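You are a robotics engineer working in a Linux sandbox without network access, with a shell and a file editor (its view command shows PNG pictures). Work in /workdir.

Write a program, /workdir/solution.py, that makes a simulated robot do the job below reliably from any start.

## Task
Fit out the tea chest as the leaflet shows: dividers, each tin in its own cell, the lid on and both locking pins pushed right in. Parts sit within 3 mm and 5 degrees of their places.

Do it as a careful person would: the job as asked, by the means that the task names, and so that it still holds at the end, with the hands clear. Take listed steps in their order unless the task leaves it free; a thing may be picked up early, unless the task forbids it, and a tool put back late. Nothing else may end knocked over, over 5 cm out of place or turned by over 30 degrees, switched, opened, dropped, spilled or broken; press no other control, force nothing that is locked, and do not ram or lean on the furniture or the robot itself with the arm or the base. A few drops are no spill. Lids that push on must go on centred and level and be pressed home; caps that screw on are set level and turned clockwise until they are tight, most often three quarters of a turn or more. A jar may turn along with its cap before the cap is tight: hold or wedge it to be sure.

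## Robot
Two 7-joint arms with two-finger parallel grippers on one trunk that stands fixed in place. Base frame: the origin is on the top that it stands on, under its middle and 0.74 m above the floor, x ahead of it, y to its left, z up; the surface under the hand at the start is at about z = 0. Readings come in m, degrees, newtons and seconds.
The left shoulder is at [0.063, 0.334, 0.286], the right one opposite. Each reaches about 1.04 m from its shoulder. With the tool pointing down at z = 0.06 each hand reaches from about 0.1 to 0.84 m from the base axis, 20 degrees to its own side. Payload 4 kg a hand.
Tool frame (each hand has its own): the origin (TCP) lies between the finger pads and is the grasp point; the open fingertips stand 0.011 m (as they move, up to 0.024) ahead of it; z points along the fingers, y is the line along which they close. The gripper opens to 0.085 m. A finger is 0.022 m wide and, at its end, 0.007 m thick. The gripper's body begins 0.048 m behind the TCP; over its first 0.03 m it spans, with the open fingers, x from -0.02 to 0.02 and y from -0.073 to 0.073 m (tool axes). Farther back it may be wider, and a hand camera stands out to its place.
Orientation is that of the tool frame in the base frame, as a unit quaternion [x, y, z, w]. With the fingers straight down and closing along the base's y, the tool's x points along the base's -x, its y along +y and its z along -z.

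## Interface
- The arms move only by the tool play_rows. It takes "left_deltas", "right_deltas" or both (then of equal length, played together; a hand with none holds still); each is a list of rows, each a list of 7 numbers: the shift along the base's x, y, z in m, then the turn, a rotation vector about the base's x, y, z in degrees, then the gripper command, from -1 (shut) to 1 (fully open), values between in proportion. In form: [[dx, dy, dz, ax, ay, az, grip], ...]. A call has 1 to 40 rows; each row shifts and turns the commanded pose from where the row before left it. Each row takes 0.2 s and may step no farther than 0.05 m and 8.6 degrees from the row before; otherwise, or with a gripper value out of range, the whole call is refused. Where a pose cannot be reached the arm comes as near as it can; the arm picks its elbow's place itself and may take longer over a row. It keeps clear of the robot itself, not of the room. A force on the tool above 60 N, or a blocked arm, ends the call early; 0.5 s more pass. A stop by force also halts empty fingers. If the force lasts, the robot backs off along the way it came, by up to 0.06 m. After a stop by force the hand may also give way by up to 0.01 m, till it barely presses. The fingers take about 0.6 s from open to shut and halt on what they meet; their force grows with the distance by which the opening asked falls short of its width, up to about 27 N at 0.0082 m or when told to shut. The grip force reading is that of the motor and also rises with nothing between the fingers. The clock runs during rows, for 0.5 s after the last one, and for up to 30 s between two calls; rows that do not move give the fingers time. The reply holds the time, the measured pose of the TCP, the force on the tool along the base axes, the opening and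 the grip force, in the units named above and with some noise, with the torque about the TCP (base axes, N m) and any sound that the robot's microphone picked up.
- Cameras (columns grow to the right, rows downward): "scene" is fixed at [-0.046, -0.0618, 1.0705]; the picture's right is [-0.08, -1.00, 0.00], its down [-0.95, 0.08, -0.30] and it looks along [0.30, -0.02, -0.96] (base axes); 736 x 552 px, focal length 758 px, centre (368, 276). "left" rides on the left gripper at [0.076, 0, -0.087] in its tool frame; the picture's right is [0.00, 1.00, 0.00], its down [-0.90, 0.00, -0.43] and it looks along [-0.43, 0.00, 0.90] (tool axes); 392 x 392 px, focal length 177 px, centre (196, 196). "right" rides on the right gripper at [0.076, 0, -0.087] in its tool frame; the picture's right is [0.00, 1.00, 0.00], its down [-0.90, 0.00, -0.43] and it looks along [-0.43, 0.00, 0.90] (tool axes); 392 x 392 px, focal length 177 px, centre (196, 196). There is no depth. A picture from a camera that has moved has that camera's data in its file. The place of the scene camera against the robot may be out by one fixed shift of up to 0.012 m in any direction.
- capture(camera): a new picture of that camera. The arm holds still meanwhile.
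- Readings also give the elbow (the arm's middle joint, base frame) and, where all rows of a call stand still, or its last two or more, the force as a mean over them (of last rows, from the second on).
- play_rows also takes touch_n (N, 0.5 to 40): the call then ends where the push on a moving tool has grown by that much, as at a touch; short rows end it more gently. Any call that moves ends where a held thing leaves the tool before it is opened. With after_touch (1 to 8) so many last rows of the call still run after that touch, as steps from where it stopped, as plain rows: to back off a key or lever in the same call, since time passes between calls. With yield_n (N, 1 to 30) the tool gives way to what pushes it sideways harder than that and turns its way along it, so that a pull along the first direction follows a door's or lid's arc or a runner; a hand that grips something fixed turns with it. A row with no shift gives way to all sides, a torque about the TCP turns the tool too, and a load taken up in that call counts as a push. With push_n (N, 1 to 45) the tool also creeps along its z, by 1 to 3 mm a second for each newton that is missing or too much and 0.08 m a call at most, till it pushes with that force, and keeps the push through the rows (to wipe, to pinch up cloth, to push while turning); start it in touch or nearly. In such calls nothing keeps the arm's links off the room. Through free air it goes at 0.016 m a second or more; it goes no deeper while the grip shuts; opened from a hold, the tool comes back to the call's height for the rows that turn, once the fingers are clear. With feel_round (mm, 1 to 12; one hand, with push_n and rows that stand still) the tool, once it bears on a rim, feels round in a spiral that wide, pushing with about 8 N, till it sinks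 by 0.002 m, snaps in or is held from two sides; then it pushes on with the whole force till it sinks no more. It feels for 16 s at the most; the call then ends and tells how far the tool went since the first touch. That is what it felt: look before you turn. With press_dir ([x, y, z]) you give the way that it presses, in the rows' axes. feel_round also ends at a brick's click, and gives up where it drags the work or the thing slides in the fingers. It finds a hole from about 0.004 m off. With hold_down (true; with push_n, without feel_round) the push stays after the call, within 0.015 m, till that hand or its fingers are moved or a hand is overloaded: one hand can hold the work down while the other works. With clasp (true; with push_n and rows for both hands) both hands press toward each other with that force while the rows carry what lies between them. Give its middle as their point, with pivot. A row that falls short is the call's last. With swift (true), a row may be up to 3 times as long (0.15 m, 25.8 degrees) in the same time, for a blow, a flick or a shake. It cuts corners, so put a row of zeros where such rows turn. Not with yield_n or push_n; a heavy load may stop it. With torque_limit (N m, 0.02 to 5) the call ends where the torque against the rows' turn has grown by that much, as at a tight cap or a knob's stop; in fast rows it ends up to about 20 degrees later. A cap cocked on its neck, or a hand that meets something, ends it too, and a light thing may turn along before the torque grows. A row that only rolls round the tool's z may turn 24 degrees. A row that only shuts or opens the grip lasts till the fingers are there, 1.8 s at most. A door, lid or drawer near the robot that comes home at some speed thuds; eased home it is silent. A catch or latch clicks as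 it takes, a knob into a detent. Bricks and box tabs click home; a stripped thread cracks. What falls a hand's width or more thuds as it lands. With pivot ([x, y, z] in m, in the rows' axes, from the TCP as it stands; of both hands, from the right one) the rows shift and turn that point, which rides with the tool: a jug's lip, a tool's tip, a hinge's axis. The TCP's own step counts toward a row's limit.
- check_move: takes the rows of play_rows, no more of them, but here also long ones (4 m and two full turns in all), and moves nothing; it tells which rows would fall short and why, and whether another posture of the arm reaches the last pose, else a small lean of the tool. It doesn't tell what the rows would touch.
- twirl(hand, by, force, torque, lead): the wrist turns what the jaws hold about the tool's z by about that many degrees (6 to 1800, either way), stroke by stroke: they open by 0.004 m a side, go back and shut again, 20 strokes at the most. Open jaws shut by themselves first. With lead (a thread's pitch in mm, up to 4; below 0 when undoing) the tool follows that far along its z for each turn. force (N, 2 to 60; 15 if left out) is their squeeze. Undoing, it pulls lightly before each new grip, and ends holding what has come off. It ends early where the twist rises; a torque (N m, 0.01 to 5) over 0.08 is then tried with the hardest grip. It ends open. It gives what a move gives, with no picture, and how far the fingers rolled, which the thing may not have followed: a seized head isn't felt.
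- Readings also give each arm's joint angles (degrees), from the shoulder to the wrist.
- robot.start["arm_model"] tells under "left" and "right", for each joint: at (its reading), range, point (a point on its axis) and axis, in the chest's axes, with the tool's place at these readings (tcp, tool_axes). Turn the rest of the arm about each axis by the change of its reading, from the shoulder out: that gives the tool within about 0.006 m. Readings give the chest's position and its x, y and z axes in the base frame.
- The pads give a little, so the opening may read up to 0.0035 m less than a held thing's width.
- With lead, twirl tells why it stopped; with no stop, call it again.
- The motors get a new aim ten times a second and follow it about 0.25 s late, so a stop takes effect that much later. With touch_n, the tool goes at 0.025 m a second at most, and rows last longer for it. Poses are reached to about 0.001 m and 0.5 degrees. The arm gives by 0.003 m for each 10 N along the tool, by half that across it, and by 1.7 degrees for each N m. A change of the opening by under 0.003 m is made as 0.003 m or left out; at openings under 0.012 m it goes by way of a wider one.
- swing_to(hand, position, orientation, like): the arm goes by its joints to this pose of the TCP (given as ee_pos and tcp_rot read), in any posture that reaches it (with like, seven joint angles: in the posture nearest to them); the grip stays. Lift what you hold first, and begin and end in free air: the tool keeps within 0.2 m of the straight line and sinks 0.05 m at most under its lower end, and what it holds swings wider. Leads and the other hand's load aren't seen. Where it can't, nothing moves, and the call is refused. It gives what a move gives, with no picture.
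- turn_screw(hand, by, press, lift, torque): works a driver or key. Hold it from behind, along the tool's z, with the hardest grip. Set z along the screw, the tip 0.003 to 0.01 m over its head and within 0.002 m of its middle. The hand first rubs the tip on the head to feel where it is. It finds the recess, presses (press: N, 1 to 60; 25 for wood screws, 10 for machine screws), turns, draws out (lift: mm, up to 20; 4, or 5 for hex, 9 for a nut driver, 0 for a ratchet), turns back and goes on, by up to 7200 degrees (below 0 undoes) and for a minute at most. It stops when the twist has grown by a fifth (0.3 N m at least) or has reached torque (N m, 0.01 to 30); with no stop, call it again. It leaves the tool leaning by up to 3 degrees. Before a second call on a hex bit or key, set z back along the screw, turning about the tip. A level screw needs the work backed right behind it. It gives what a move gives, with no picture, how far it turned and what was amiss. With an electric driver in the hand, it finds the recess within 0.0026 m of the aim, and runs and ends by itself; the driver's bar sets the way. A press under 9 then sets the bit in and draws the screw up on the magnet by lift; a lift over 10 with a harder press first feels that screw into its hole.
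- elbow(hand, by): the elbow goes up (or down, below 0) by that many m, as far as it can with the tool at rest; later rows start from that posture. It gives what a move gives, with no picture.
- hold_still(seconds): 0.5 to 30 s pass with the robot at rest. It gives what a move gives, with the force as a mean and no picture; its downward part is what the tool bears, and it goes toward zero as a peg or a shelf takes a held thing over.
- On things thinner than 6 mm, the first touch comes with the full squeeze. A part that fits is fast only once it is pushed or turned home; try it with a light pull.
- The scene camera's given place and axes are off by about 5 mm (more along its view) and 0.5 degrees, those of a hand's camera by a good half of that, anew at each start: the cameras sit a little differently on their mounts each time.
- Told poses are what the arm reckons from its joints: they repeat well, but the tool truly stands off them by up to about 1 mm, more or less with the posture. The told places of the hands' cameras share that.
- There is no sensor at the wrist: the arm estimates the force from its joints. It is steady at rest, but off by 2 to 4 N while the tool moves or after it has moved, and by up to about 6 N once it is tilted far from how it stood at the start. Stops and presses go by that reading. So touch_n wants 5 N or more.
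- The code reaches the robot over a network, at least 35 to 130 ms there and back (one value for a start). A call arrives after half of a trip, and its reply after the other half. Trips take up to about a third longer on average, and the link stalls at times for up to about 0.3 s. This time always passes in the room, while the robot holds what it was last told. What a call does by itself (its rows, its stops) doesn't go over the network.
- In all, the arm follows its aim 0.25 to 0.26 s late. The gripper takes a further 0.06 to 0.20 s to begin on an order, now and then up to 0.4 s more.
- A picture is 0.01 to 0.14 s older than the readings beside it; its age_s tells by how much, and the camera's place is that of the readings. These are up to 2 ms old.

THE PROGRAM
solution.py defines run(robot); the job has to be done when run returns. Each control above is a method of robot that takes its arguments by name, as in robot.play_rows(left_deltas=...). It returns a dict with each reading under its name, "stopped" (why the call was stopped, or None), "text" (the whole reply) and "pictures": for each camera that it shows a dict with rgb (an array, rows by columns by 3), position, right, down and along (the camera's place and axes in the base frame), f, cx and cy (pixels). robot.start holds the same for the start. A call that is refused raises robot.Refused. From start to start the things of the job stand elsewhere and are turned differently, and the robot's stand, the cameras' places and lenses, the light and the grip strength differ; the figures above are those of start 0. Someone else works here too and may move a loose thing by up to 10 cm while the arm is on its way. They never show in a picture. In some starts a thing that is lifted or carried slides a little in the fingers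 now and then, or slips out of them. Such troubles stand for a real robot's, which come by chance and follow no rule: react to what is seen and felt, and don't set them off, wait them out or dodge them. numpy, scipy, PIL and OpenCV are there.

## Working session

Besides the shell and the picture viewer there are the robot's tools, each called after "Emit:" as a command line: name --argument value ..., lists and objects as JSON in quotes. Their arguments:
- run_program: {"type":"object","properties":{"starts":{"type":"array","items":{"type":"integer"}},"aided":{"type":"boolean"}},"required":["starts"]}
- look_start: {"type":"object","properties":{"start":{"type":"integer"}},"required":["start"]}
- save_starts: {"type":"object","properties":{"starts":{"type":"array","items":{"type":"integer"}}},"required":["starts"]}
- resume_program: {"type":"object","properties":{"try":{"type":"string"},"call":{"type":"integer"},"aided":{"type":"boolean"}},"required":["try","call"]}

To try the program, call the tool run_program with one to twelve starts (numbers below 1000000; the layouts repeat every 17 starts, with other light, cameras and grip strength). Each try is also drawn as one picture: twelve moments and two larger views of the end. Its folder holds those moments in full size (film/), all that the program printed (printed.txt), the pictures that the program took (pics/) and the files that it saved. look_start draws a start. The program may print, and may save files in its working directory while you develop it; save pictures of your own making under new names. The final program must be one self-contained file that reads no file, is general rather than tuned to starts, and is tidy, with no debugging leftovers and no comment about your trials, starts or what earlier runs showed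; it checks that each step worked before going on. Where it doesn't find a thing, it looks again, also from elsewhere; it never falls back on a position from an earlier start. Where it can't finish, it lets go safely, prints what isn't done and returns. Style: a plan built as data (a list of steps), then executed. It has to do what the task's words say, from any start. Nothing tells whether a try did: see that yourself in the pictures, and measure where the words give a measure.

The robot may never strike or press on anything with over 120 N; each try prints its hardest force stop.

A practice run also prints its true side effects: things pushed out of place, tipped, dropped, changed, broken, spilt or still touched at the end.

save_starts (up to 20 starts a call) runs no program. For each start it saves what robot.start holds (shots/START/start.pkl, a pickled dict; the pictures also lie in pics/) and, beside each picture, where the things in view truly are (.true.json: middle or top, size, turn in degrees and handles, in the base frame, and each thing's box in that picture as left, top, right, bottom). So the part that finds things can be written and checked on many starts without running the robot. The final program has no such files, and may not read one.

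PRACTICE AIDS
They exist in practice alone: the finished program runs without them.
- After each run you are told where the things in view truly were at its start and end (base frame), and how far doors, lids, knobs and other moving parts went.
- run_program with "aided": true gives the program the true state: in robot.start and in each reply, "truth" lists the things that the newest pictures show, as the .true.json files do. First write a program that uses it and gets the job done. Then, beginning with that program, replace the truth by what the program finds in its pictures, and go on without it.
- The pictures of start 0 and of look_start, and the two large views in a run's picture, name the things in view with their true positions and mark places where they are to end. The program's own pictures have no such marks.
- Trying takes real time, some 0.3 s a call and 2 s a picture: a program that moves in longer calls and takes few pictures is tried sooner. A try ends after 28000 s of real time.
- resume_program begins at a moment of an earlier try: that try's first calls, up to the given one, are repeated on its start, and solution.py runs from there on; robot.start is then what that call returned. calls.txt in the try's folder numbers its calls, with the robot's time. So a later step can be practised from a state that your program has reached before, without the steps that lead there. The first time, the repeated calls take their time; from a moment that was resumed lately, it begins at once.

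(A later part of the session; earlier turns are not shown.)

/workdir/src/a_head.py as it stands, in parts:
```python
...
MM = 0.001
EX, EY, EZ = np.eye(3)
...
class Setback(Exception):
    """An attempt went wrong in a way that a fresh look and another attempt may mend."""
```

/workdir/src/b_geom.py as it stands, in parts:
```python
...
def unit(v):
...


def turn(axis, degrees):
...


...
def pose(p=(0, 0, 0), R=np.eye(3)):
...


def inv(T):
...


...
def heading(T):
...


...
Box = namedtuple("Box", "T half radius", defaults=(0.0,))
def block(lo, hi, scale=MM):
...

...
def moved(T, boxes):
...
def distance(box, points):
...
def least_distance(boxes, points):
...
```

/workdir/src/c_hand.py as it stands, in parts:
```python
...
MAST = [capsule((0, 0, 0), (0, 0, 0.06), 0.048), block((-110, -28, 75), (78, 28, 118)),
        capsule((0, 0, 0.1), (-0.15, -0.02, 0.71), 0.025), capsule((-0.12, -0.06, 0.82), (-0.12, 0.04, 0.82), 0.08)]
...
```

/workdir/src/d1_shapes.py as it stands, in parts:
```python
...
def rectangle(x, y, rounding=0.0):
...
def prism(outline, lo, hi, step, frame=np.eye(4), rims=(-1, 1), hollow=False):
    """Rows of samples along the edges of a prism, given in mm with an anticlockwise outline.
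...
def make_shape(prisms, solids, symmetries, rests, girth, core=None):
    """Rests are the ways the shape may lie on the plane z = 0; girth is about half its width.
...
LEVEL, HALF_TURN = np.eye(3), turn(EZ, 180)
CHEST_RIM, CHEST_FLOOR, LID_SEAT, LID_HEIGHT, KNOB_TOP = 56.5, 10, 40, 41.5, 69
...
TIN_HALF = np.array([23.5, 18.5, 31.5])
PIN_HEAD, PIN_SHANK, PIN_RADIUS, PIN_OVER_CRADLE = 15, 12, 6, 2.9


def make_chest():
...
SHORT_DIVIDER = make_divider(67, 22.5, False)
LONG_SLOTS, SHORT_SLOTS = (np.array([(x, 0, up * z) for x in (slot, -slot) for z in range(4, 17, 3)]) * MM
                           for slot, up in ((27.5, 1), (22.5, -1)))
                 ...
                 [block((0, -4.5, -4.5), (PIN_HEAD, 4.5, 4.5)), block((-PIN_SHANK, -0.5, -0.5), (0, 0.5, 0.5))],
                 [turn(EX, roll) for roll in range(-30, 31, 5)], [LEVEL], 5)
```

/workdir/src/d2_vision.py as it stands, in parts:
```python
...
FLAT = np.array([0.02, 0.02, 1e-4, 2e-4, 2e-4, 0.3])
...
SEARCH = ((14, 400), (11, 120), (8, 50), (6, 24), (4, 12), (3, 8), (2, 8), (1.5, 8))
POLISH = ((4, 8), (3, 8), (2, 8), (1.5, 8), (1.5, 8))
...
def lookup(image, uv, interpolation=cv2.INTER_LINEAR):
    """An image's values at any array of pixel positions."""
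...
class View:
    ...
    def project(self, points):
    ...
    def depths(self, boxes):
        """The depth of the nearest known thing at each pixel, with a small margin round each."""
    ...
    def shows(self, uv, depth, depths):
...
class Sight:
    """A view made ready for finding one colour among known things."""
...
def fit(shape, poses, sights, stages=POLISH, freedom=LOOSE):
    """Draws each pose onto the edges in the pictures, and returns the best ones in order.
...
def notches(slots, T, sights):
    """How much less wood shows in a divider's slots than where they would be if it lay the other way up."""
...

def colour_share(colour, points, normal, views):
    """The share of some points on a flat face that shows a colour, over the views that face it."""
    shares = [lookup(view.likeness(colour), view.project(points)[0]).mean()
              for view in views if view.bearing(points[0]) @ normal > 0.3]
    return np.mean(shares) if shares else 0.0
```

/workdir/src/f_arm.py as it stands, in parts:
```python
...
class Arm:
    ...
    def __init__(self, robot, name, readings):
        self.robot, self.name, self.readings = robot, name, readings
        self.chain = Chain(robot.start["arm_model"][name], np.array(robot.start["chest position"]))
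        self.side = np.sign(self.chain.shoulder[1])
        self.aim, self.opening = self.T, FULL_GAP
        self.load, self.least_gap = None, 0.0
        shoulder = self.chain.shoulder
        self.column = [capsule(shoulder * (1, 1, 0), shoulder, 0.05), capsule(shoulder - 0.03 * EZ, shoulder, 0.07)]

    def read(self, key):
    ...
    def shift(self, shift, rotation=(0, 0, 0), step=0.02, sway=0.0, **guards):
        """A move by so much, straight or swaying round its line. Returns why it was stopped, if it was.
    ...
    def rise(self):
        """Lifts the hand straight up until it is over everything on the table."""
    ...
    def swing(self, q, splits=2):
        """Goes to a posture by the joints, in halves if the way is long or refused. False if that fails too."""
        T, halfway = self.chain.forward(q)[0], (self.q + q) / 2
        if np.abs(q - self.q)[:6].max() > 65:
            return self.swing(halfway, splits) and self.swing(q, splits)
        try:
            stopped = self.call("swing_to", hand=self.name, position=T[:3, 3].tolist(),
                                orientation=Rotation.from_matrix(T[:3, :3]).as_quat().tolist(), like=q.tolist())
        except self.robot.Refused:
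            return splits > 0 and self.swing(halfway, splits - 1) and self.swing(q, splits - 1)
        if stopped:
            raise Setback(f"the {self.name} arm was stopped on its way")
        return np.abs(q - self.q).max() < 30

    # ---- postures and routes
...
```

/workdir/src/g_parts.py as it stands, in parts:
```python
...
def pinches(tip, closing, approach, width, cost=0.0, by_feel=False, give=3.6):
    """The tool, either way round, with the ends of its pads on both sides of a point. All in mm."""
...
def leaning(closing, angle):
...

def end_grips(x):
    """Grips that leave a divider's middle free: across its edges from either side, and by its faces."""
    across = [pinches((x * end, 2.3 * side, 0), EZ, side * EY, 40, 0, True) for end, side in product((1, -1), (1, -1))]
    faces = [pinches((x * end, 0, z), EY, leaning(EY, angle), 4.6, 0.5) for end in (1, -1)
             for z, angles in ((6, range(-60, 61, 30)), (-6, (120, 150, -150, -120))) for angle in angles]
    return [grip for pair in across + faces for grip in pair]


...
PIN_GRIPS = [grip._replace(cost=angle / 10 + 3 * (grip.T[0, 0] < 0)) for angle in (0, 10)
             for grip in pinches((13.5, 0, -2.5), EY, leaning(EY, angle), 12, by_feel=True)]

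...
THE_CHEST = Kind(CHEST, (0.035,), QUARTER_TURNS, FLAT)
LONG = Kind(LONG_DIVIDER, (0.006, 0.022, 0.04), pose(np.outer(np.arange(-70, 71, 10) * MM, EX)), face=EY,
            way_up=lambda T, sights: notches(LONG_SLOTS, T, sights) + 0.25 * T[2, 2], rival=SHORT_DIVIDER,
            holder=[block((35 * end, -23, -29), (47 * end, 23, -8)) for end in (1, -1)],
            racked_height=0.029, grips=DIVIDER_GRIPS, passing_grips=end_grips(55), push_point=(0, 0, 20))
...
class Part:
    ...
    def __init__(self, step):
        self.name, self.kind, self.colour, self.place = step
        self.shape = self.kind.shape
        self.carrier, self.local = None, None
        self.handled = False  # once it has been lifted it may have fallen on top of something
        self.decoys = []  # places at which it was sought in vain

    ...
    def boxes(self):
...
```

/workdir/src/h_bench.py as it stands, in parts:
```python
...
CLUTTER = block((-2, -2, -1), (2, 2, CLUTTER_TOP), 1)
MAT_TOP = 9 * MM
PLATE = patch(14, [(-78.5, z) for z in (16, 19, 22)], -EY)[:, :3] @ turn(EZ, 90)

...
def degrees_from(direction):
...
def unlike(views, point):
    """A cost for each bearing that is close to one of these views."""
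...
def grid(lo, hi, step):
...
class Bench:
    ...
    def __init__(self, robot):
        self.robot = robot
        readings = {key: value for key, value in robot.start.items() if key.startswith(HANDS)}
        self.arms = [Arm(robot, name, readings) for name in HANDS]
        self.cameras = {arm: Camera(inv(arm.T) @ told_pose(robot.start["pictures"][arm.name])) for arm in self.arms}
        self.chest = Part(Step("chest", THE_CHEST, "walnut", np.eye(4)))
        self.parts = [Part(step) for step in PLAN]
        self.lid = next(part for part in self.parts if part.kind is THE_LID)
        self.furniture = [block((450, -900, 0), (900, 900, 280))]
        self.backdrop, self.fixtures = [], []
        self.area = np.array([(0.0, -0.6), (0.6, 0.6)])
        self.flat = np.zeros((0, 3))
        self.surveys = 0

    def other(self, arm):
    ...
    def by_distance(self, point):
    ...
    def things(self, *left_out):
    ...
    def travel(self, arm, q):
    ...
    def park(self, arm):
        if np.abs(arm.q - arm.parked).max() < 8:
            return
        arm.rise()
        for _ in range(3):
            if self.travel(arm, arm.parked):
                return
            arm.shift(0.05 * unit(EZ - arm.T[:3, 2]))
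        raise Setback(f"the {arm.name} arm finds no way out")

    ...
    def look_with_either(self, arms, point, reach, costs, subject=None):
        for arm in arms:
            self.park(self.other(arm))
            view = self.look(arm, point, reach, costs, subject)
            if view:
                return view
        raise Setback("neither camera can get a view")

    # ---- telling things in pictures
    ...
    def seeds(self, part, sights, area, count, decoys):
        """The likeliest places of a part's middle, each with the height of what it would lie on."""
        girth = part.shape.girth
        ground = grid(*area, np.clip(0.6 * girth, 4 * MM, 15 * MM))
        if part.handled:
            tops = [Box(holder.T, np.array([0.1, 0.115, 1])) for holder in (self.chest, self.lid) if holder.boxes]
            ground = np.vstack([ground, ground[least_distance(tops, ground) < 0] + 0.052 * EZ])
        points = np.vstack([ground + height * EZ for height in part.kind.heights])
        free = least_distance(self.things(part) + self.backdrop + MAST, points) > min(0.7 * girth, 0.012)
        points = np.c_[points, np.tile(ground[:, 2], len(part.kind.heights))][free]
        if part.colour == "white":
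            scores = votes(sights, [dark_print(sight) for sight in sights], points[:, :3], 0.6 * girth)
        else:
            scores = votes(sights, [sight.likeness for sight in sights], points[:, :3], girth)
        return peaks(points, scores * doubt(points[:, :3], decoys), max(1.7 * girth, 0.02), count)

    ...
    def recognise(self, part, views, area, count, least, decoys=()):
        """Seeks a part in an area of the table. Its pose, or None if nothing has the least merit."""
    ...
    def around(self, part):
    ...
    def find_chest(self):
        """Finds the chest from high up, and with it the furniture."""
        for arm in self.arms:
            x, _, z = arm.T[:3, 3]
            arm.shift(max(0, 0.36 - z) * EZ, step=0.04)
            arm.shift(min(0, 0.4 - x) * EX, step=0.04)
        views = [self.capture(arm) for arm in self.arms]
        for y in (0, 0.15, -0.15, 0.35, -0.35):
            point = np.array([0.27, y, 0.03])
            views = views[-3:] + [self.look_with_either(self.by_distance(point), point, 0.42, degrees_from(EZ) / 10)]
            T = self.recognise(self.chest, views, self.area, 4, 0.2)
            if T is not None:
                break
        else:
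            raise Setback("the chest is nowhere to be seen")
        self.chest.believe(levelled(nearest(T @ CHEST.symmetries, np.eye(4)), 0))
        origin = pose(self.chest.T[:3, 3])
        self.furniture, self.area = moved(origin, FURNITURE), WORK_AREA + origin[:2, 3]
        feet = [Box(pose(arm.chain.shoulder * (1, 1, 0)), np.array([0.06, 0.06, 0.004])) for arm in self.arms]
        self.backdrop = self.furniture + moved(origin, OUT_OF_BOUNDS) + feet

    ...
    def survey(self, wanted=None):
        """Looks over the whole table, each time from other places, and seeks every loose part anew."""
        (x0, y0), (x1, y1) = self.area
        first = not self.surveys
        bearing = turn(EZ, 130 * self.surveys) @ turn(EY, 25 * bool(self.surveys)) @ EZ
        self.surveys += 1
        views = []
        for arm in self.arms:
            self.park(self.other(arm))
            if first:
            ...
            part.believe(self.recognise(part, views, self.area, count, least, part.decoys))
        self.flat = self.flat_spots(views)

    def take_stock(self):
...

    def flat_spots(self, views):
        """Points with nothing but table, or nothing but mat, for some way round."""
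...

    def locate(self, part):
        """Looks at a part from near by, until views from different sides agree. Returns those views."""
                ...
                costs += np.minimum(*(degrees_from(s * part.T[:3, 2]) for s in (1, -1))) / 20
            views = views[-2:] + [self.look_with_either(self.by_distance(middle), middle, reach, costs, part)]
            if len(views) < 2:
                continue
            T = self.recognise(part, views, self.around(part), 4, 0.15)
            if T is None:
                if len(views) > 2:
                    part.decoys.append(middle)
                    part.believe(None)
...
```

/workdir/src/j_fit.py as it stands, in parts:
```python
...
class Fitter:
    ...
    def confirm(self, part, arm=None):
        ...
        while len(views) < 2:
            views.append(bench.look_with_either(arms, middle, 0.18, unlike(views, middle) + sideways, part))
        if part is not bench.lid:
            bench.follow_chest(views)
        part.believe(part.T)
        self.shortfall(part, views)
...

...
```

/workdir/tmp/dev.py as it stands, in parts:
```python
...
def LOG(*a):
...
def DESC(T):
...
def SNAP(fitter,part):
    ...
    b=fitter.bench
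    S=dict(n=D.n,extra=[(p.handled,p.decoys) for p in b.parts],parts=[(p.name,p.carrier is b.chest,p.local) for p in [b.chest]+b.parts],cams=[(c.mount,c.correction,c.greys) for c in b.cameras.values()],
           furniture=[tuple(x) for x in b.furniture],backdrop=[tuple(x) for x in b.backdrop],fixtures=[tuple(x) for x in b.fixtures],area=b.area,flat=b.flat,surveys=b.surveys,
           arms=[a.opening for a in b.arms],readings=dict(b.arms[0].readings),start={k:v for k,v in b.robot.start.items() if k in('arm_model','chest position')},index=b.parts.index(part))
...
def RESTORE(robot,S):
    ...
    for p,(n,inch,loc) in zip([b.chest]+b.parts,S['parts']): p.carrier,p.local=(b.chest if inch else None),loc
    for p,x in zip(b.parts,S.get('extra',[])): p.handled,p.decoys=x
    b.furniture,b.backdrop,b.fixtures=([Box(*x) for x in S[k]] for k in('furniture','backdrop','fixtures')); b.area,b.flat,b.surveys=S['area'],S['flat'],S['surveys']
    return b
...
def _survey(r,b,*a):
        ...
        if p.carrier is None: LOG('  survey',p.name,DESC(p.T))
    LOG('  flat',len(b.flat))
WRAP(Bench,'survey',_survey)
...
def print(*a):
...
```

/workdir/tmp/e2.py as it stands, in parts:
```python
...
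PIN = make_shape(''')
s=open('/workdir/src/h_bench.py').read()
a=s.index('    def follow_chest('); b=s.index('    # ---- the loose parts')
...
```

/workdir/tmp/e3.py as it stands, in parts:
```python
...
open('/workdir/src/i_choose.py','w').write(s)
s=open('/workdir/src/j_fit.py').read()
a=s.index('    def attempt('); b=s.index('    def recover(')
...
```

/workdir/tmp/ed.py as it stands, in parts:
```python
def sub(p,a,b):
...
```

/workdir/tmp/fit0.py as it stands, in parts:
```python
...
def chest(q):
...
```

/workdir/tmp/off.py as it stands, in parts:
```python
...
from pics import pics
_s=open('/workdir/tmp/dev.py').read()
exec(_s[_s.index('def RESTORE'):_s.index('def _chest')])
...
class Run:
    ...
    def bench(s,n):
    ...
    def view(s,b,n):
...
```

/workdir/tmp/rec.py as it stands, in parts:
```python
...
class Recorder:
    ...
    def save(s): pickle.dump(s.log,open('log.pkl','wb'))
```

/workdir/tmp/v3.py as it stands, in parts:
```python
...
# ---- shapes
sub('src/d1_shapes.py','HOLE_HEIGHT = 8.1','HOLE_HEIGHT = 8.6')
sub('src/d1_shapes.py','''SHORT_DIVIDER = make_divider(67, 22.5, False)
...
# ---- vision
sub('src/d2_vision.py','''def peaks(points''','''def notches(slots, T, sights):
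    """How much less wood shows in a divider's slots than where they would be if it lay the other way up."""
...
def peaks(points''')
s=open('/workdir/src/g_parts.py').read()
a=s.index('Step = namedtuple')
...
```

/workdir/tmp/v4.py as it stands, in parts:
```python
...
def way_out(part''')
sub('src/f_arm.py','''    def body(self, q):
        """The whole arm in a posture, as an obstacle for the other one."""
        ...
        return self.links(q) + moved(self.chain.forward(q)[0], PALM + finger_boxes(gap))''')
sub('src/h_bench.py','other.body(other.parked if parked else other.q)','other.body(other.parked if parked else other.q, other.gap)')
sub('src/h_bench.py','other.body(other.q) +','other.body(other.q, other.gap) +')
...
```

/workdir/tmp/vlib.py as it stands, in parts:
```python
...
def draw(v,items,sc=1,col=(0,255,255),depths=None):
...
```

```bash
cd /workdir; grep -n "^\[\(79[0-9]\|8[0-6][0-9]\) " runs/015_start9/dev.txt | cut -c1-220 | head -40; cd tmp; cat > t7.py <<'E'
from off import *
R=Run('015_start9')
for n in range(768,830):
    name,kw,r=R.L[n]
    if name=='capture': print(n,'capture',kw['camera']); continue
    h=kw.get('hand') or ('left' if 'left_deltas' in kw else 'right')
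    print(n,name,h,np.round(np.array(r[h+'_ee_pos'])*1000).astype(int),np.round(r[h+'_joint angles']).astype(int),np.round(kw['like']).astype(int) if 'like' in kw else '',(r.get('stopped') or '')[:50])
E
python3 t7.py
```

```text
252:[796 1936s c325] PRINT right short divider: no two views of it agree
253:[801 1945s c327] locate [363.1 151.5   9.2] y135.6 t87.0 2 views merit 0.24 | truth d=[ 0.1 -0.5  1.2] y-45.0 t94
254:[801 1945s c331] choose NONE
255:[801 1945s c331] MAKE ROOM
256:[829 2028s c353]   survey front long divider None
257:[829 2028s c353]   survey right short divider [362.8 151.7   8.5] y135.5 t93.6
258:[829 2028s c353]   survey red tin [ 128.4 -293.    29. ] y31.2 t79.1
259:[829 2028s c353]   survey yellow tin None
260:[829 2028s c353]   survey blue tin [236.3 172.5  38.5] y42.2 t16.1
261:[829 2028s c353]   survey green tin [170.6 238.6  39.2] y89.5 t0.0
262:[829 2028s c353]   survey orange tin [ 92.  229.2  34.3] y-6.9 t0.0
263:[829 2028s c353]   survey black tin [ -49.6 -227.6   36.6] y125.7 t14.8
264:[829 2028s c353]   survey purple tin [384.3 209.8  40.5] y100.5 t0.0
265:[829 2028s c353]   survey pink tin [298.3 220.8  40. ] y90.7 t0.0
266:[829 2028s c353]   survey white tin [116.  415.6  36.8] y36.8 t11.3
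267:[829 2028s c353]   survey lid [306.4 362.    8.9] y179.5 t0.0
268:[829 2028s c353]   survey left pin [ 221.4 -396.4    4.5] y-95.7 t0.0
269:[829 2028s c353]   survey right pin [ 302.  -367.6    4.5] y92.1 t0.0
270:[829 2028s c353]   flat 1843
271:[829 2028s c357] choose NONE
272:[829 2028s c361]   route right None
273:[830 2057s c364]   route right None
274:[831 2062s c367]   route right None
275:[832 2066s c367] PRINT right short divider: the right arm finds no way out
276:[832 2066s c370]   route right None
277:[833 2070s c373]   route right None
278:[834 2074s c376]   route right None
279:[835 2078s c376] PRINT right short divider: the right arm finds no way out
280:[835 2078s c378]   route right None
281:[836 2082s c378]    stop: stopped in row 3 (right hand): the arm was blocked (forearm on something outside) [-188.3 -265.4  477.3] F [-1.3, -0.7, 0.2] touch None
282:[836 2082s c379]   route right None
283:[837 2084s c379]    stop: stopped in row 1 (right hand): the arm was blocked [-186.6 -262.4  479.4] F [-1.9, -0.6, -0.3] touch None
284:[837 2084s c380]   route right None
285:[838 2086s c380] PRINT right short divider: the right arm finds no way out
286:[838 2086s c382]   route right None
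287:[839 2088s c382]    stop: stopped in row 1 (right hand): the arm was blocked [-188.3 -261.   489.3] F [-1.2, -0.4, -0.7] touch None
288:[839 2088s c383]   route right None
289:[840 2090s c384]   route right None
290:[841 2092s c384]    stop: stopped in row 1 (right hand): the arm was blocked (forearm on something outside) [-192.9 -263.3  497.5] F [-2.6, -0.9, -0.8] touch None
291:[841 2092s c384] PRINT right short divider: the right arm finds no way out
768 capture right
769 swing_to right [ 471 -328  892] [  1 -12   1  50   1  62  89] [  0 -12   0  50   0  62  90] 
770 swing_to left [583 218 483] [14  2  0 86  5 50 -6] [14  2  0 86  5 50 -6] 
771 swing_to left [377 198 145] [ 25  16  -3 123  10  38 114] [ 27  16   0 123   9  38 115] 
772 capture left
773 swing_to left [355 212 120] [ 16  18   1 128 -12  33 -95] [ 15  18   0 128 -12  33 -95] 
774 capture left
775 swing_to left [336 175 164] [ 36  29   0 103   8  72 -37] [ 37  29   1 103   7  72 -36] 
776 swing_to left [355 122 128] [56 52 -1 85 26 91 21] [57 52  0 85 26 91 21] 
777 capture left
778 swing_to left [331 148 169] [42 32 -1 99 11 77 -1] [43 32  0 99 11 77 -1] 
779 swing_to left [337 151 121] [ 31  23   2 118  -6  45 -25] [ 30  23   0 118  -5  45 -26] 
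780 capture left
781 swing_to left [336 151 118] [ 30  23   0 119  -5  44 -26] [ 30  23   0 119  -5  44 -26] 
782 capture left
783 swing_to left [340 170 172] [ 38  15  -3 119  17  51  21] [ 40  15  -2 119  16  51  22] 
784 swing_to left [354 146 121] [ 52  22  -1 129  45  35  59] [ 53  21   0 129  44  35  60] 
785 capture left
786 swing_to left [354 146 151] [ 50  17  -3 127  40  40  65] [ 50  17  -3 127  40  40  65] 
787 swing_to left [392 158 118] [ 30  23  -3 119  12  35 107] [ 32  23   0 119  10  35 110] 
788 capture left
789 swing_to left [379 168 170] [ 22  22  -2 108  -3  58  37] [ 22  22  -2 108  -4  58  37] 
790 swing_to left [378 150 121] [ 15  33   0 105 -19  61 -33] [ 15  33   0 105 -19  61 -33] 
791 capture left
792 swing_to left [369 154 122] [ 15  32   0 106 -19  60 -33] [ 15  32   0 107 -19  60 -33] 
793 capture left
794 swing_to left [365 174 174] [ 22  21  -3 109  -3  60  22] [ 24  21   0 109  -4  60  23] 
795 swing_to left [374 173 120] [ 30  22  -2 120  12  39  78] [ 32  22   0 120  11  39  79] 
796 capture left
797 swing_to left [374 173 119] [ 30  22  -2 120  12  39  78] [ 32  22   0 120  11  39  79] 
798 capture left
799 swing_to left [365 176 172] [ 23  21   0 109  -4  60  22] [ 22  21  -1 109  -4  60  22] 
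800 swing_to left [369 155 122] [ 16  32   1 107 -20  60 -32] [ 15  32   0 107 -19  60 -33] 
801 capture left
802 swing_to left [306 148 248] [ 31   1 -10 118   5  56 136] [ 41   0   0 118   5  56 136] 
803 capture left
804 swing_to left [307 385 248] [ -7  -8   3 126   3  56 158] [-10  -8   0 126   3  56 158] 
805 capture left
806 swing_to left [233 462 244] [-37 -10   4 128  -3  60  13] [-41  -9   1 127  -4  61  14] 
807 swing_to left [158 493 245] [ -72  -10    2  129  -10   65 -131] [ -74  -10    0  129  -10   65 -130] 
808 capture left
809 swing_to left [  8 472 230] [-101    1   13  126   -2   74 -124] [-113    1    0  125   -1   74 -125] 
810 capture left
811 swing_to left [-85 206 202] [-156   20   46  124   10   70  -69] [-158   19   42  124   11   71  -71] 
812 capture left
813 swing_to left [-260  468  261] [-116   13   36  105    7   68  -69] [-117   12   34  105    7   68  -69] 
814 swing_to left [-45 787 419] [-79   4  22  86   5  66 -69] [-78   4  23  87   5  66 -69] 
815 swing_to left [367 725 648] [-39  -4  11  68   2  64 -69] [-40  -4  11  68   2  64 -69] 
816 swing_to left [471 329 891] [ -1 -12  -1  50  -1  62 -69] [  0 -12   0  50   0  62 -69] 
817 swing_to right [ 509 -152  545] [20 -6 -2 85  1 56 98] [23 -6  0 85  1 56 98] 
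818 swing_to right [ 298 -111  244] [ 30   0 -14 120   2  50 106] [ 44   0   0 120   2  50 106] 
819 capture right
820 swing_to right [ 273 -384  241] [ -1  -4   0 125  11  65 140] [  0  -4   0 125  11  65 139] 
821 capture right
822 swing_to right [ 176 -432  244] [ -58  -14    0  132   -9   68 -117] [ -58  -14    0  132   -9   68 -117] 
823 capture right
824 swing_to right [ 174 -425  344] [ -67  -36   14  127  -18   80 -127] [ -65  -37   14  127  -18   80 -128] 
825 swing_to right [  38 -468  275] [-111  -17    8  128   -9   77 -134] [-113  -17    7  128   -9   77 -134] 
826 swing_to right [ -56 -374  220] [-145    2   14  129    0   74 -139] [-158    3    0  128    1   74 -140] 
827 capture right
828 swing_to right [ -88 -188  173] [-157   26   33  128   21   62 -123] [-157   27   32  128   21   62 -123] 
829 capture right
```

```bash
cd /workdir; cp -r src bak/src_run015; cat > tmp/e1.py <<'E'
from ed import sub
# ---- shapes
sub('src/d1_shapes.py','''PIN_HEAD, PIN_SHANK, PIN_RADIUS, PIN_OVER_CRADLE = 15, 12, 6, 2.9
''','''PIN_HEAD, PIN_SHANK, PIN_RADIUS, PIN_OVER_CRADLE = 15, 12, 6, 2.9
MAT_HALF, MAT_HEIGHT = np.array([125, 135]), 9
''')
sub('src/d1_shapes.py','''                 [turn(EX, roll) for roll in range(-30, 31, 5)], [LEVEL], 5)
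''','''                 [turn(EX, roll) for roll in range(-30, 31, 5)], [LEVEL], 5)
MAT = make_shape([prism(rectangle(*MAT_HALF, 15), 0, MAT_HEIGHT, 8)],
                 [block((*-MAT_HALF, -30), (*MAT_HALF, MAT_HEIGHT))], [LEVEL], [LEVEL], 100, [block(0 * EX, EX)])
''')
# ---- arm
sub('src/f_arm.py','''        self.load, self.least_gap = None, 0.0
''','''        self.load, self.least_gap = None, 0.0
        self.trail = [self.q]
''')
sub('src/f_arm.py','''            raise Setback(f"the {self.name} arm was stopped on its way")
''','''            raise Setback(f"the {self.name} arm was stopped on its way")
        self.trail = self.trail[-9:] + [self.q]
''')
# ---- parts
sub('src/g_parts.py','''def end_grips(x):
    """Grips that leave a divider's middle free: across its edges from either side, and by its faces."""
    across = [pinches((x * end, 2.3 * side, 0), EZ, side * EY, 40, 0, True) for end, side in product((1, -1), (1, -1))]
''','''def end_grips(x):
    """Grips that leave a divider's middle free: across its edges from either side, and by its faces."""
    across = [pinches(((x + off) * end, 1.3 * side, 0), EZ, side * EY, 40, abs(off) / 20, True, 1.2)
              for off, end, side in product((0, 14, -10), (1, -1), (1, -1))]
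''')
sub('src/g_parts.py','''             for grip in pinches((13.5, 0, -2.5), EY, leaning(EY, angle), 12, by_feel=True)]''',
'''             for grip in pinches((13.5, 0, -2.5), EY, leaning(EY, angle), 12, by_feel=True, give=1.0)]''')
sub('src/g_parts.py','''pose(np.outer(np.arange(-70, 71, 10) * MM, EX)), face=EY,
            way_up=lambda T, sights: notches(LONG_SLOTS, T, sights) + 0.25 * T[2, 2], rival=SHORT_DIVIDER,
            holder=[block((35 * end, -23, -29), (47 * end, 23, -8)) for end in (1, -1)],''',
'''pose(np.outer(np.arange(-70, 71, 10) * MM, EX)), slack=1.5, face=EY,
            way_up=lambda T, sights: notches(LONG_SLOTS, T, sights) + 0.25 * T[2, 2], rival=SHORT_DIVIDER,
            holder=[block((44 * end, -23, -29), (56 * end, 23, -8)) for end in (1, -1)],''')
sub('src/g_parts.py','''        self.handled = False  # once it has been lifted it may have fallen on top of something
''','')
# ---- bench
sub('src/h_bench.py','''MAT_TOP = 9 * MM
''','''TABLE = block((-2, -2, -1), (2, 2, 0), 1)
MAT_TOP = MAT_HEIGHT * MM
''')
sub('src/h_bench.py','''        self.backdrop, self.fixtures = [], []
        self.area = np.array([(0.0, -0.6), (0.6, 0.6)])
        self.flat = np.zeros((0, 3))
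        self.surveys = 0
''','''        self.backdrop, self.fixtures, self.mats = [], [], []
        self.area = np.array([(0.0, -0.6), (0.6, 0.6)])
        self.lifted = set()  # the colours of parts that may have fallen on top of something
        self.surveys = 0
''')
sub('src/h_bench.py','''        if np.abs(arm.q - arm.parked).max() < 8:
            return
        arm.rise()
        for _ in range(3):
            if self.travel(arm, arm.parked):
                return
            arm.shift(0.05 * unit(EZ - arm.T[:3, 2]))
''','''        """Takes an arm out of the way; where there is no route, it first goes back the way it came."""
        if np.abs(arm.q - arm.parked).max() < 8:
            return
        arm.rise()
        for earlier in arm.trail[::-1]:
            if self.travel(arm, arm.parked):
                return
            self.travel(arm, earlier)
''')
sub('src/h_bench.py','''        ground = grid(*area, np.clip(0.6 * girth, 4 * MM, 15 * MM))
        if part.handled:
            tops = [Box(holder.T, np.array([0.1, 0.115, 1])) for holder in (self.chest, self.lid) if holder.boxes]
            ground = np.vstack([ground, ground[least_distance(tops, ground) < 0] + 0.052 * EZ])
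''','''        ground = table = grid(*area, np.clip(0.6 * girth, 4 * MM, 15 * MM))
        for below, top in ((self.chest, CHEST_RIM - 4), (self.lid, LID_HEIGHT)):
            if part.colour in self.lifted and below is not part and below.boxes:
                over = distance(Box(below.T, np.array([0.1, 0.115, 1])), table) < 0
                ground = np.vstack([ground, table[over] + (below.T[2, 3] + top * MM) * EZ])
''')
sub('src/h_bench.py','''        self.flat = self.flat_spots(views)
''','''        self.mats = self.find_mats(views) or self.mats
''')
s=open('/workdir/src/h_bench.py').read()
a=s.index('    def flat_spots(self'); b=s.index('    def locate(self')
s=s[:a]+'''    def find_mats(self, views):
        """The mats on either side of the chest, as boxes."""
        sights = [Sight(view, "mat", self.things()) for view in views]
        points = grid(*self.area, 0.015) + MAT_TOP * EZ
        green = points[shown_share(points, sights) > 0.5]
        turns, mats = [turn(EZ, yaw) for yaw in range(0, 180, 15)], []
        for side in (1, -1):
            own = green[side * (green[:, 1] - self.chest.T[1, 3]) > 0, :2]
            if len(own) > 40:
                middle = np.percentile(own, (3, 97), axis=0).mean(0)
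                found = fit(MAT, pose(grid(middle - 0.05, middle + 0.06, 0.025)[:, None], turns), sights, SEARCH, FLAT)[0]
                mats += moved(found.T, MAT.solids) if found.support > 0.2 else []
        return mats

    def open_spots(self, part):
        """Points on the table or on a mat, well away from a mat's edge, and the room that other things leave there."""
        spots = grid(*self.area, 0.015)
        outside = least_distance([Box(mat.T, mat.half + EZ) for mat in self.mats], spots)
        spots = (spots + np.outer(outside < 0, MAT_TOP * EZ))[np.abs(outside) > 0.048]
        return spots, least_distance(self.things(part) + self.fixtures + self.backdrop + MAST, spots + 0.015 * EZ)

'''+s[b:]
open('/workdir/src/h_bench.py','w').write(s)
sub('src/h_bench.py','''            views = views[-2:] + [self.look_with_either(self.by_distance(middle), middle, reach, costs, part)]
            if len(views) < 2:
                continue
            T = self.recognise(part, views, self.around(part), 4, 0.15)
            if T is None:
                if len(views) > 2:
''','''            view = self.look_with_either(self.by_distance(middle), middle, reach, costs, part)
            views = views[-2:] + [view] if view else views
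            if view and len(views) < 2:
                continue
            T = self.recognise(part, views, self.around(part), 4, 0.15) if view else None
            if T is None:
                if len(views) > 2 or not view:
''')
sub('src/h_bench.py','''            if view:
                return view
        raise Setback("neither camera can get a view")
''','''            if view:
                return view
        return None
''')
sub('src/h_bench.py','''            views = views[-3:] + [self.look_with_either(self.by_distance(point), point, 0.42, degrees_from(EZ) / 10)]
''','''            view = self.look_with_either(self.by_distance(point), point, 0.42, degrees_from(EZ) / 10)
            views = views[-3:] + [view] if view else views
''')
sub('src/j_fit.py','''            views.append(bench.look_with_either(arms, middle, 0.18, unlike(views, middle) + sideways, part))
''','''            views.append(bench.look_with_either(arms, middle, 0.18, unlike(views, middle) + sideways, part))
            if not views[-1]:
                raise Setback("neither camera can get a view of it")
''')
sub('src/d2_vision.py','''def colour_share(colour''','''def shown_share(points, sights):
    """How much each point shows the colour sought, over the views in which nothing hides it."""
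    total, count = 0.0, 1e-6
    for sight in sights:
        uv, depth = sight.view.project(points)
        shown = sight.view.shows(uv, depth, sight.depths)
        total, count = total + shown * lookup(sight.likeness, uv), count + shown
    return total / count


def colour_share(colour''')
# ---- dev harness
sub('tmp/dev.py','extra=[(p.handled,p.decoys) for p in b.parts]','extra=[(0,p.decoys) for p in b.parts],lifted=b.lifted')
sub('tmp/dev.py','flat=b.flat,','mats=[tuple(x) for x in b.mats],')
sub('tmp/dev.py','p.handled,p.decoys=x','p.decoys=x[1]')
sub('tmp/dev.py',"b.area,b.flat,b.surveys=S['area'],S['flat'],S['surveys']","b.area,b.surveys=S['area'],S['surveys']; b.mats=[Box(*x) for x in S.get('mats',[])]; b.lifted=S.get('lifted',set())")
sub('tmp/dev.py',"LOG('  flat',len(b.flat))","LOG('  flat',[DESC(m.T)[:-5] for m in b.mats])")
E
cd tmp; python3 e1.py; cat > t8.py <<'E'
# mats offline
from off import *
import re
ims=[]
for run in sys.argv[1:]:
    R=Run(run); txt=open(R.dir+'/dev.txt').read(); t0=time.time()
    n=int(re.findall(r'\[(\d+) [^\n]*\]   flat',txt)[0]); b=R.bench(n); caps=[c for c in R.caps if c<=n]
    k=[int(x) for x in re.findall(r'\[(\d+) [^\n]*\] calibrate',txt)]; caps=[c for c in caps if c>k[0]][:5]+[c for c in caps if c>k[1]][:5]
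    V=[R.view(b,c) for c in caps]; t0=time.time(); M=b.find_mats(V)
    S=[Sight(v,'mat',b.things()) for v in V]
    print(run,'%.1fs'%(time.time()-t0),[(np.round((m.T-b.chest.T)[:2,3]*1000).tolist(),round(heading(m.T),1),round(fit(MAT,m.T@inv(MAT.solids[0].T),S,POLISH,FLAT)[0].support,2)) for m in M],flush=True)
E
python3 t8.py 015_start{0,3,5,7,9,10,13,14} 014_start{1,2,4,8,12}
```

```text
015_start0 1.2s [([34.0, 298.0], np.float64(2.2), np.float64(0.36)), ([26.0, -284.0], np.float64(-179.2), np.float64(0.45))]
015_start3 1.2s [([20.0, 285.0], np.float64(0.2), np.float64(0.43)), ([30.0, -297.0], np.float64(178.6), np.float64(0.53))]
015_start5 1.1s [([30.0, 305.0], np.float64(-0.5), np.float64(0.42)), ([14.0, -272.0], np.float64(2.3), np.float64(0.46))]
015_start7 1.1s [([20.0, 285.0], np.float64(0.2), np.float64(0.38)), ([6.0, -282.0], np.float64(-4.3), np.float64(0.41))]
015_start9 1.0s [([32.0, 298.0], np.float64(179.5), np.float64(0.31)), ([36.0, -297.0], np.float64(4.3), np.float64(0.44))]
015_start10 1.2s [([20.0, 284.0], np.float64(-0.1), np.float64(0.22)), ([28.0, -266.0], np.float64(-2.3), np.float64(0.3))]
015_start13 1.1s [([43.0, 322.0], np.float64(-1.1), np.float64(0.44)), ([11.0, -267.0], np.float64(-179.9), np.float64(0.48))]
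015_start14 1.1s [([23.0, 295.0], np.float64(0.8), np.float64(0.46)), ([34.0, -299.0], np.float64(2.7), np.float64(0.42))]
014_start1 1.2s [([10.0, 307.0], np.float64(3.7), np.float64(0.32)), ([-1.0, -279.0], np.float64(-177.1), np.float64(0.42))]
014_start2 1.2s [([32.0, 308.0], np.float64(1.7), np.float64(0.3)), ([21.0, -272.0], np.float64(171.9), np.float64(0.47))]
014_start4 1.2s [([21.0, 286.0], np.float64(0.1), np.float64(0.36)), ([-1.0, -275.0], np.float64(2.7), np.float64(0.4))]
014_start8 1.2s [([20.0, 284.0], np.float64(-0.0), np.float64(0.41)), ([23.0, -284.0], np.float64(178.2), np.float64(0.37))]
014_start12 1.2s [([22.0, -278.0], np.float64(177.8), np.float64(0.27))]
```

```bash
cd /workdir/tmp; cat > t8b.py <<'E'
from off import *
import re
ims=[]
for run in sys.argv[1:]:
    R=Run(run); txt=open(R.dir+'/dev.txt').read(); t0=time.time()
    n=int(re.findall(r'\[(\d+) [^\n]*\]   flat',txt)[0]); b=R.bench(n); caps=[c for c in R.caps if c<=n]
    k=[int(x) for x in re.findall(r'\[(\d+) [^\n]*\] calibrate',txt)]; caps=[c for c in caps if c>k[0]][:5]+[c for c in caps if c>k[1]][:5]
    V=[R.view(b,c) for c in caps]; M=b.find_mats(V)
    S=[Sight(v,'mat',b.things()) for v in V]; P=grid(*b.area,.015)+MAT_TOP*EZ; sh=shown_share(P,S); print(run,[(sh[s*(P[:,1]-b.chest.T[1,3])>0]>.5).sum() for s in (1,-1)])
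    for i in (0,1,5): ims.append(draw(V[i],[(MAT,m.T@inv(MAT.solids[0].T)) for m in M],1))
    ims.append(np.repeat((S[1].likeness*255).astype(np.uint8)[...,None],3,2))
Image.fromarray(np.vstack([np.hstack(ims[i:i+4]) for i in range(0,len(ims),4)])).save('a.png')
E
python3 t8b.py 015_start10 014_start12
```

```text
015_start10 [np.int64(65), np.int64(97)]
014_start12 [np.int64(92), np.int64(104)]
```

View /workdir/tmp/a.png

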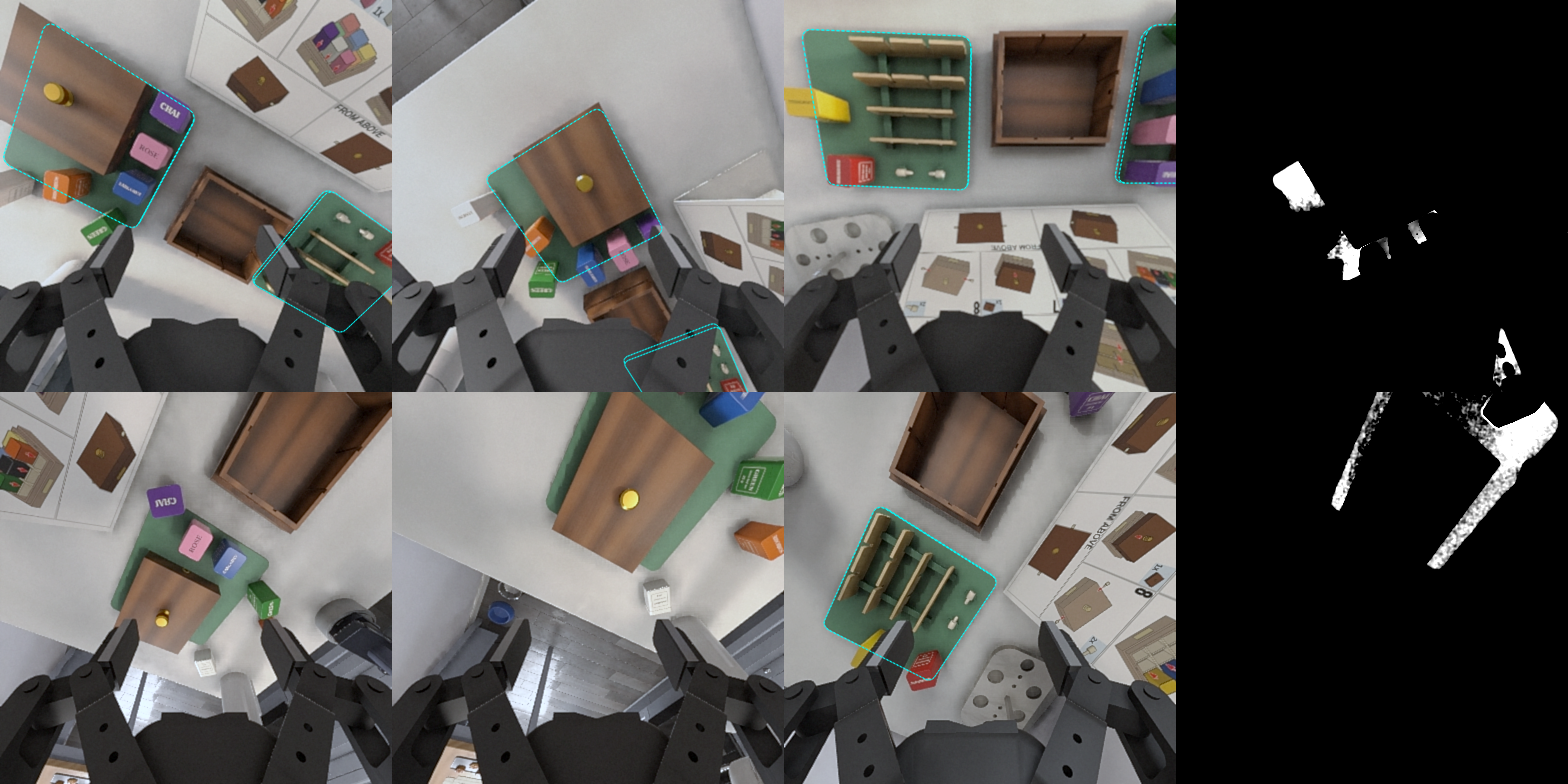

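```bash
cd /workdir/tmp; cat > t8c.py <<'E'
from off import *
import re
for run in sys.argv[1:]:
    R=Run(run); txt=open(R.dir+'/dev.txt').read()
    n=int(re.findall(r'\[(\d+) [^\n]*\]   flat',txt)[0]); b=R.bench(n); caps=[c for c in R.caps if c<=n]
    k=[int(x) for x in re.findall(r'\[(\d+) [^\n]*\] calibrate',txt)]; caps=[c for c in caps if c>k[0]][:5]+[c for c in caps if c>k[1]][:5]
    o=[]
    for i,y in ((0,.29),(5,-.28)):
        v=R.view(b,caps[i]); P=grid((-.08,-.09),(.1,.09),.004)+b.chest.T[:3,3]+[.02,y,.009]; uv,d=v.project(P); ok=v.shows(uv,d,v.depths(b.things()))
        h=lookup(v.hsv,uv[ok]); o.append([np.percentile(h[:,j],(10,50,90)).round(2 if j else 0).tolist() for j in range(2)])
    print(run,o)
E
python3 t8c.py 015_start{0,3,5,7,9,10,13,14} 014_start{1,2,4,8,12} | sed 's/0000[0-9]*//g;s/9999[0-9]*//g'
```

```text
015_start0 [[[142.0, 145.0, 147.0], [0.21, 0.24, 0.26]], [[111.0, 135.0, 140.0], [0.27, 0.3, 0.33]]]
015_start3 [[[141.0, 144.0, 149.0], [0.22, 0.26, 0.3]], [[113.0, 134.0, 141.0], [0.28, 0.31, 0.33]]]
015_start5 [[[137.0, 143.0, 146.0], [0.19, 0.24, 0.29]], [[103.0, 129.0, 137.0], [0.26, 0.28, 0.32]]]
015_start7 [[[136.0, 141.0, 144.0], [0.23, 0.27, 0.3]], [[110.0, 137.0, 142.0], [0.28, 0.32, 0.33]]]
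015_start9 [[[133.0, 138.0, 141.0], [0.18, 0.24, 0.27]], [[106.0, 134.0, 140.0], [0.27, 0.31, 0.34]]]
015_start10 [[[111.0, 138.0, 146.0], [0.17, 0.26, 0.31]], [[94.0, 123.0, 133.0], [0.25, 0.27, 0.32]]]
015_start13 [[[136.0, 143.0, 147.0], [0.19, 0.25, 0.28]], [[128.0, 141.0, 144.0], [0.29, 0.32, 0.34]]]
015_start14 [[[144.0, 145.0, 150.0], [0.23, 0.27, 0.29]], [[102.0, 126.0, 137.0], [0.27, 0.29, 0.34]]]
014_start1 [[[131.0, 143.0, 146.0], [0.17, 0.26, 0.29]], [[109.0, 137.0, 141.0], [0.28, 0.32, 0.33]]]
014_start2 [[[132.0, 139.0, 141.0], [0.21, 0.25, 0.28]], [[110.0, 136.0, 139.0], [0.28, 0.32, 0.33]]]
014_start4 [[[136.0, 142.0, 144.0], [0.2, 0.24, 0.27]], [[116.0, 137.0, 141.0], [0.29, 0.32, 0.33]]]
014_start8 [[[142.0, 146.0, 149.0], [0.22, 0.27, 0.3]], [[110.0, 137.0, 142.0], [0.27, 0.31, 0.34]]]
014_start12 [[[125.0, 132.0, 136.0], [0.2, 0.23, 0.27]], [[100.0, 126.0, 134.0], [0.28, 0.3, 0.34]]]
```

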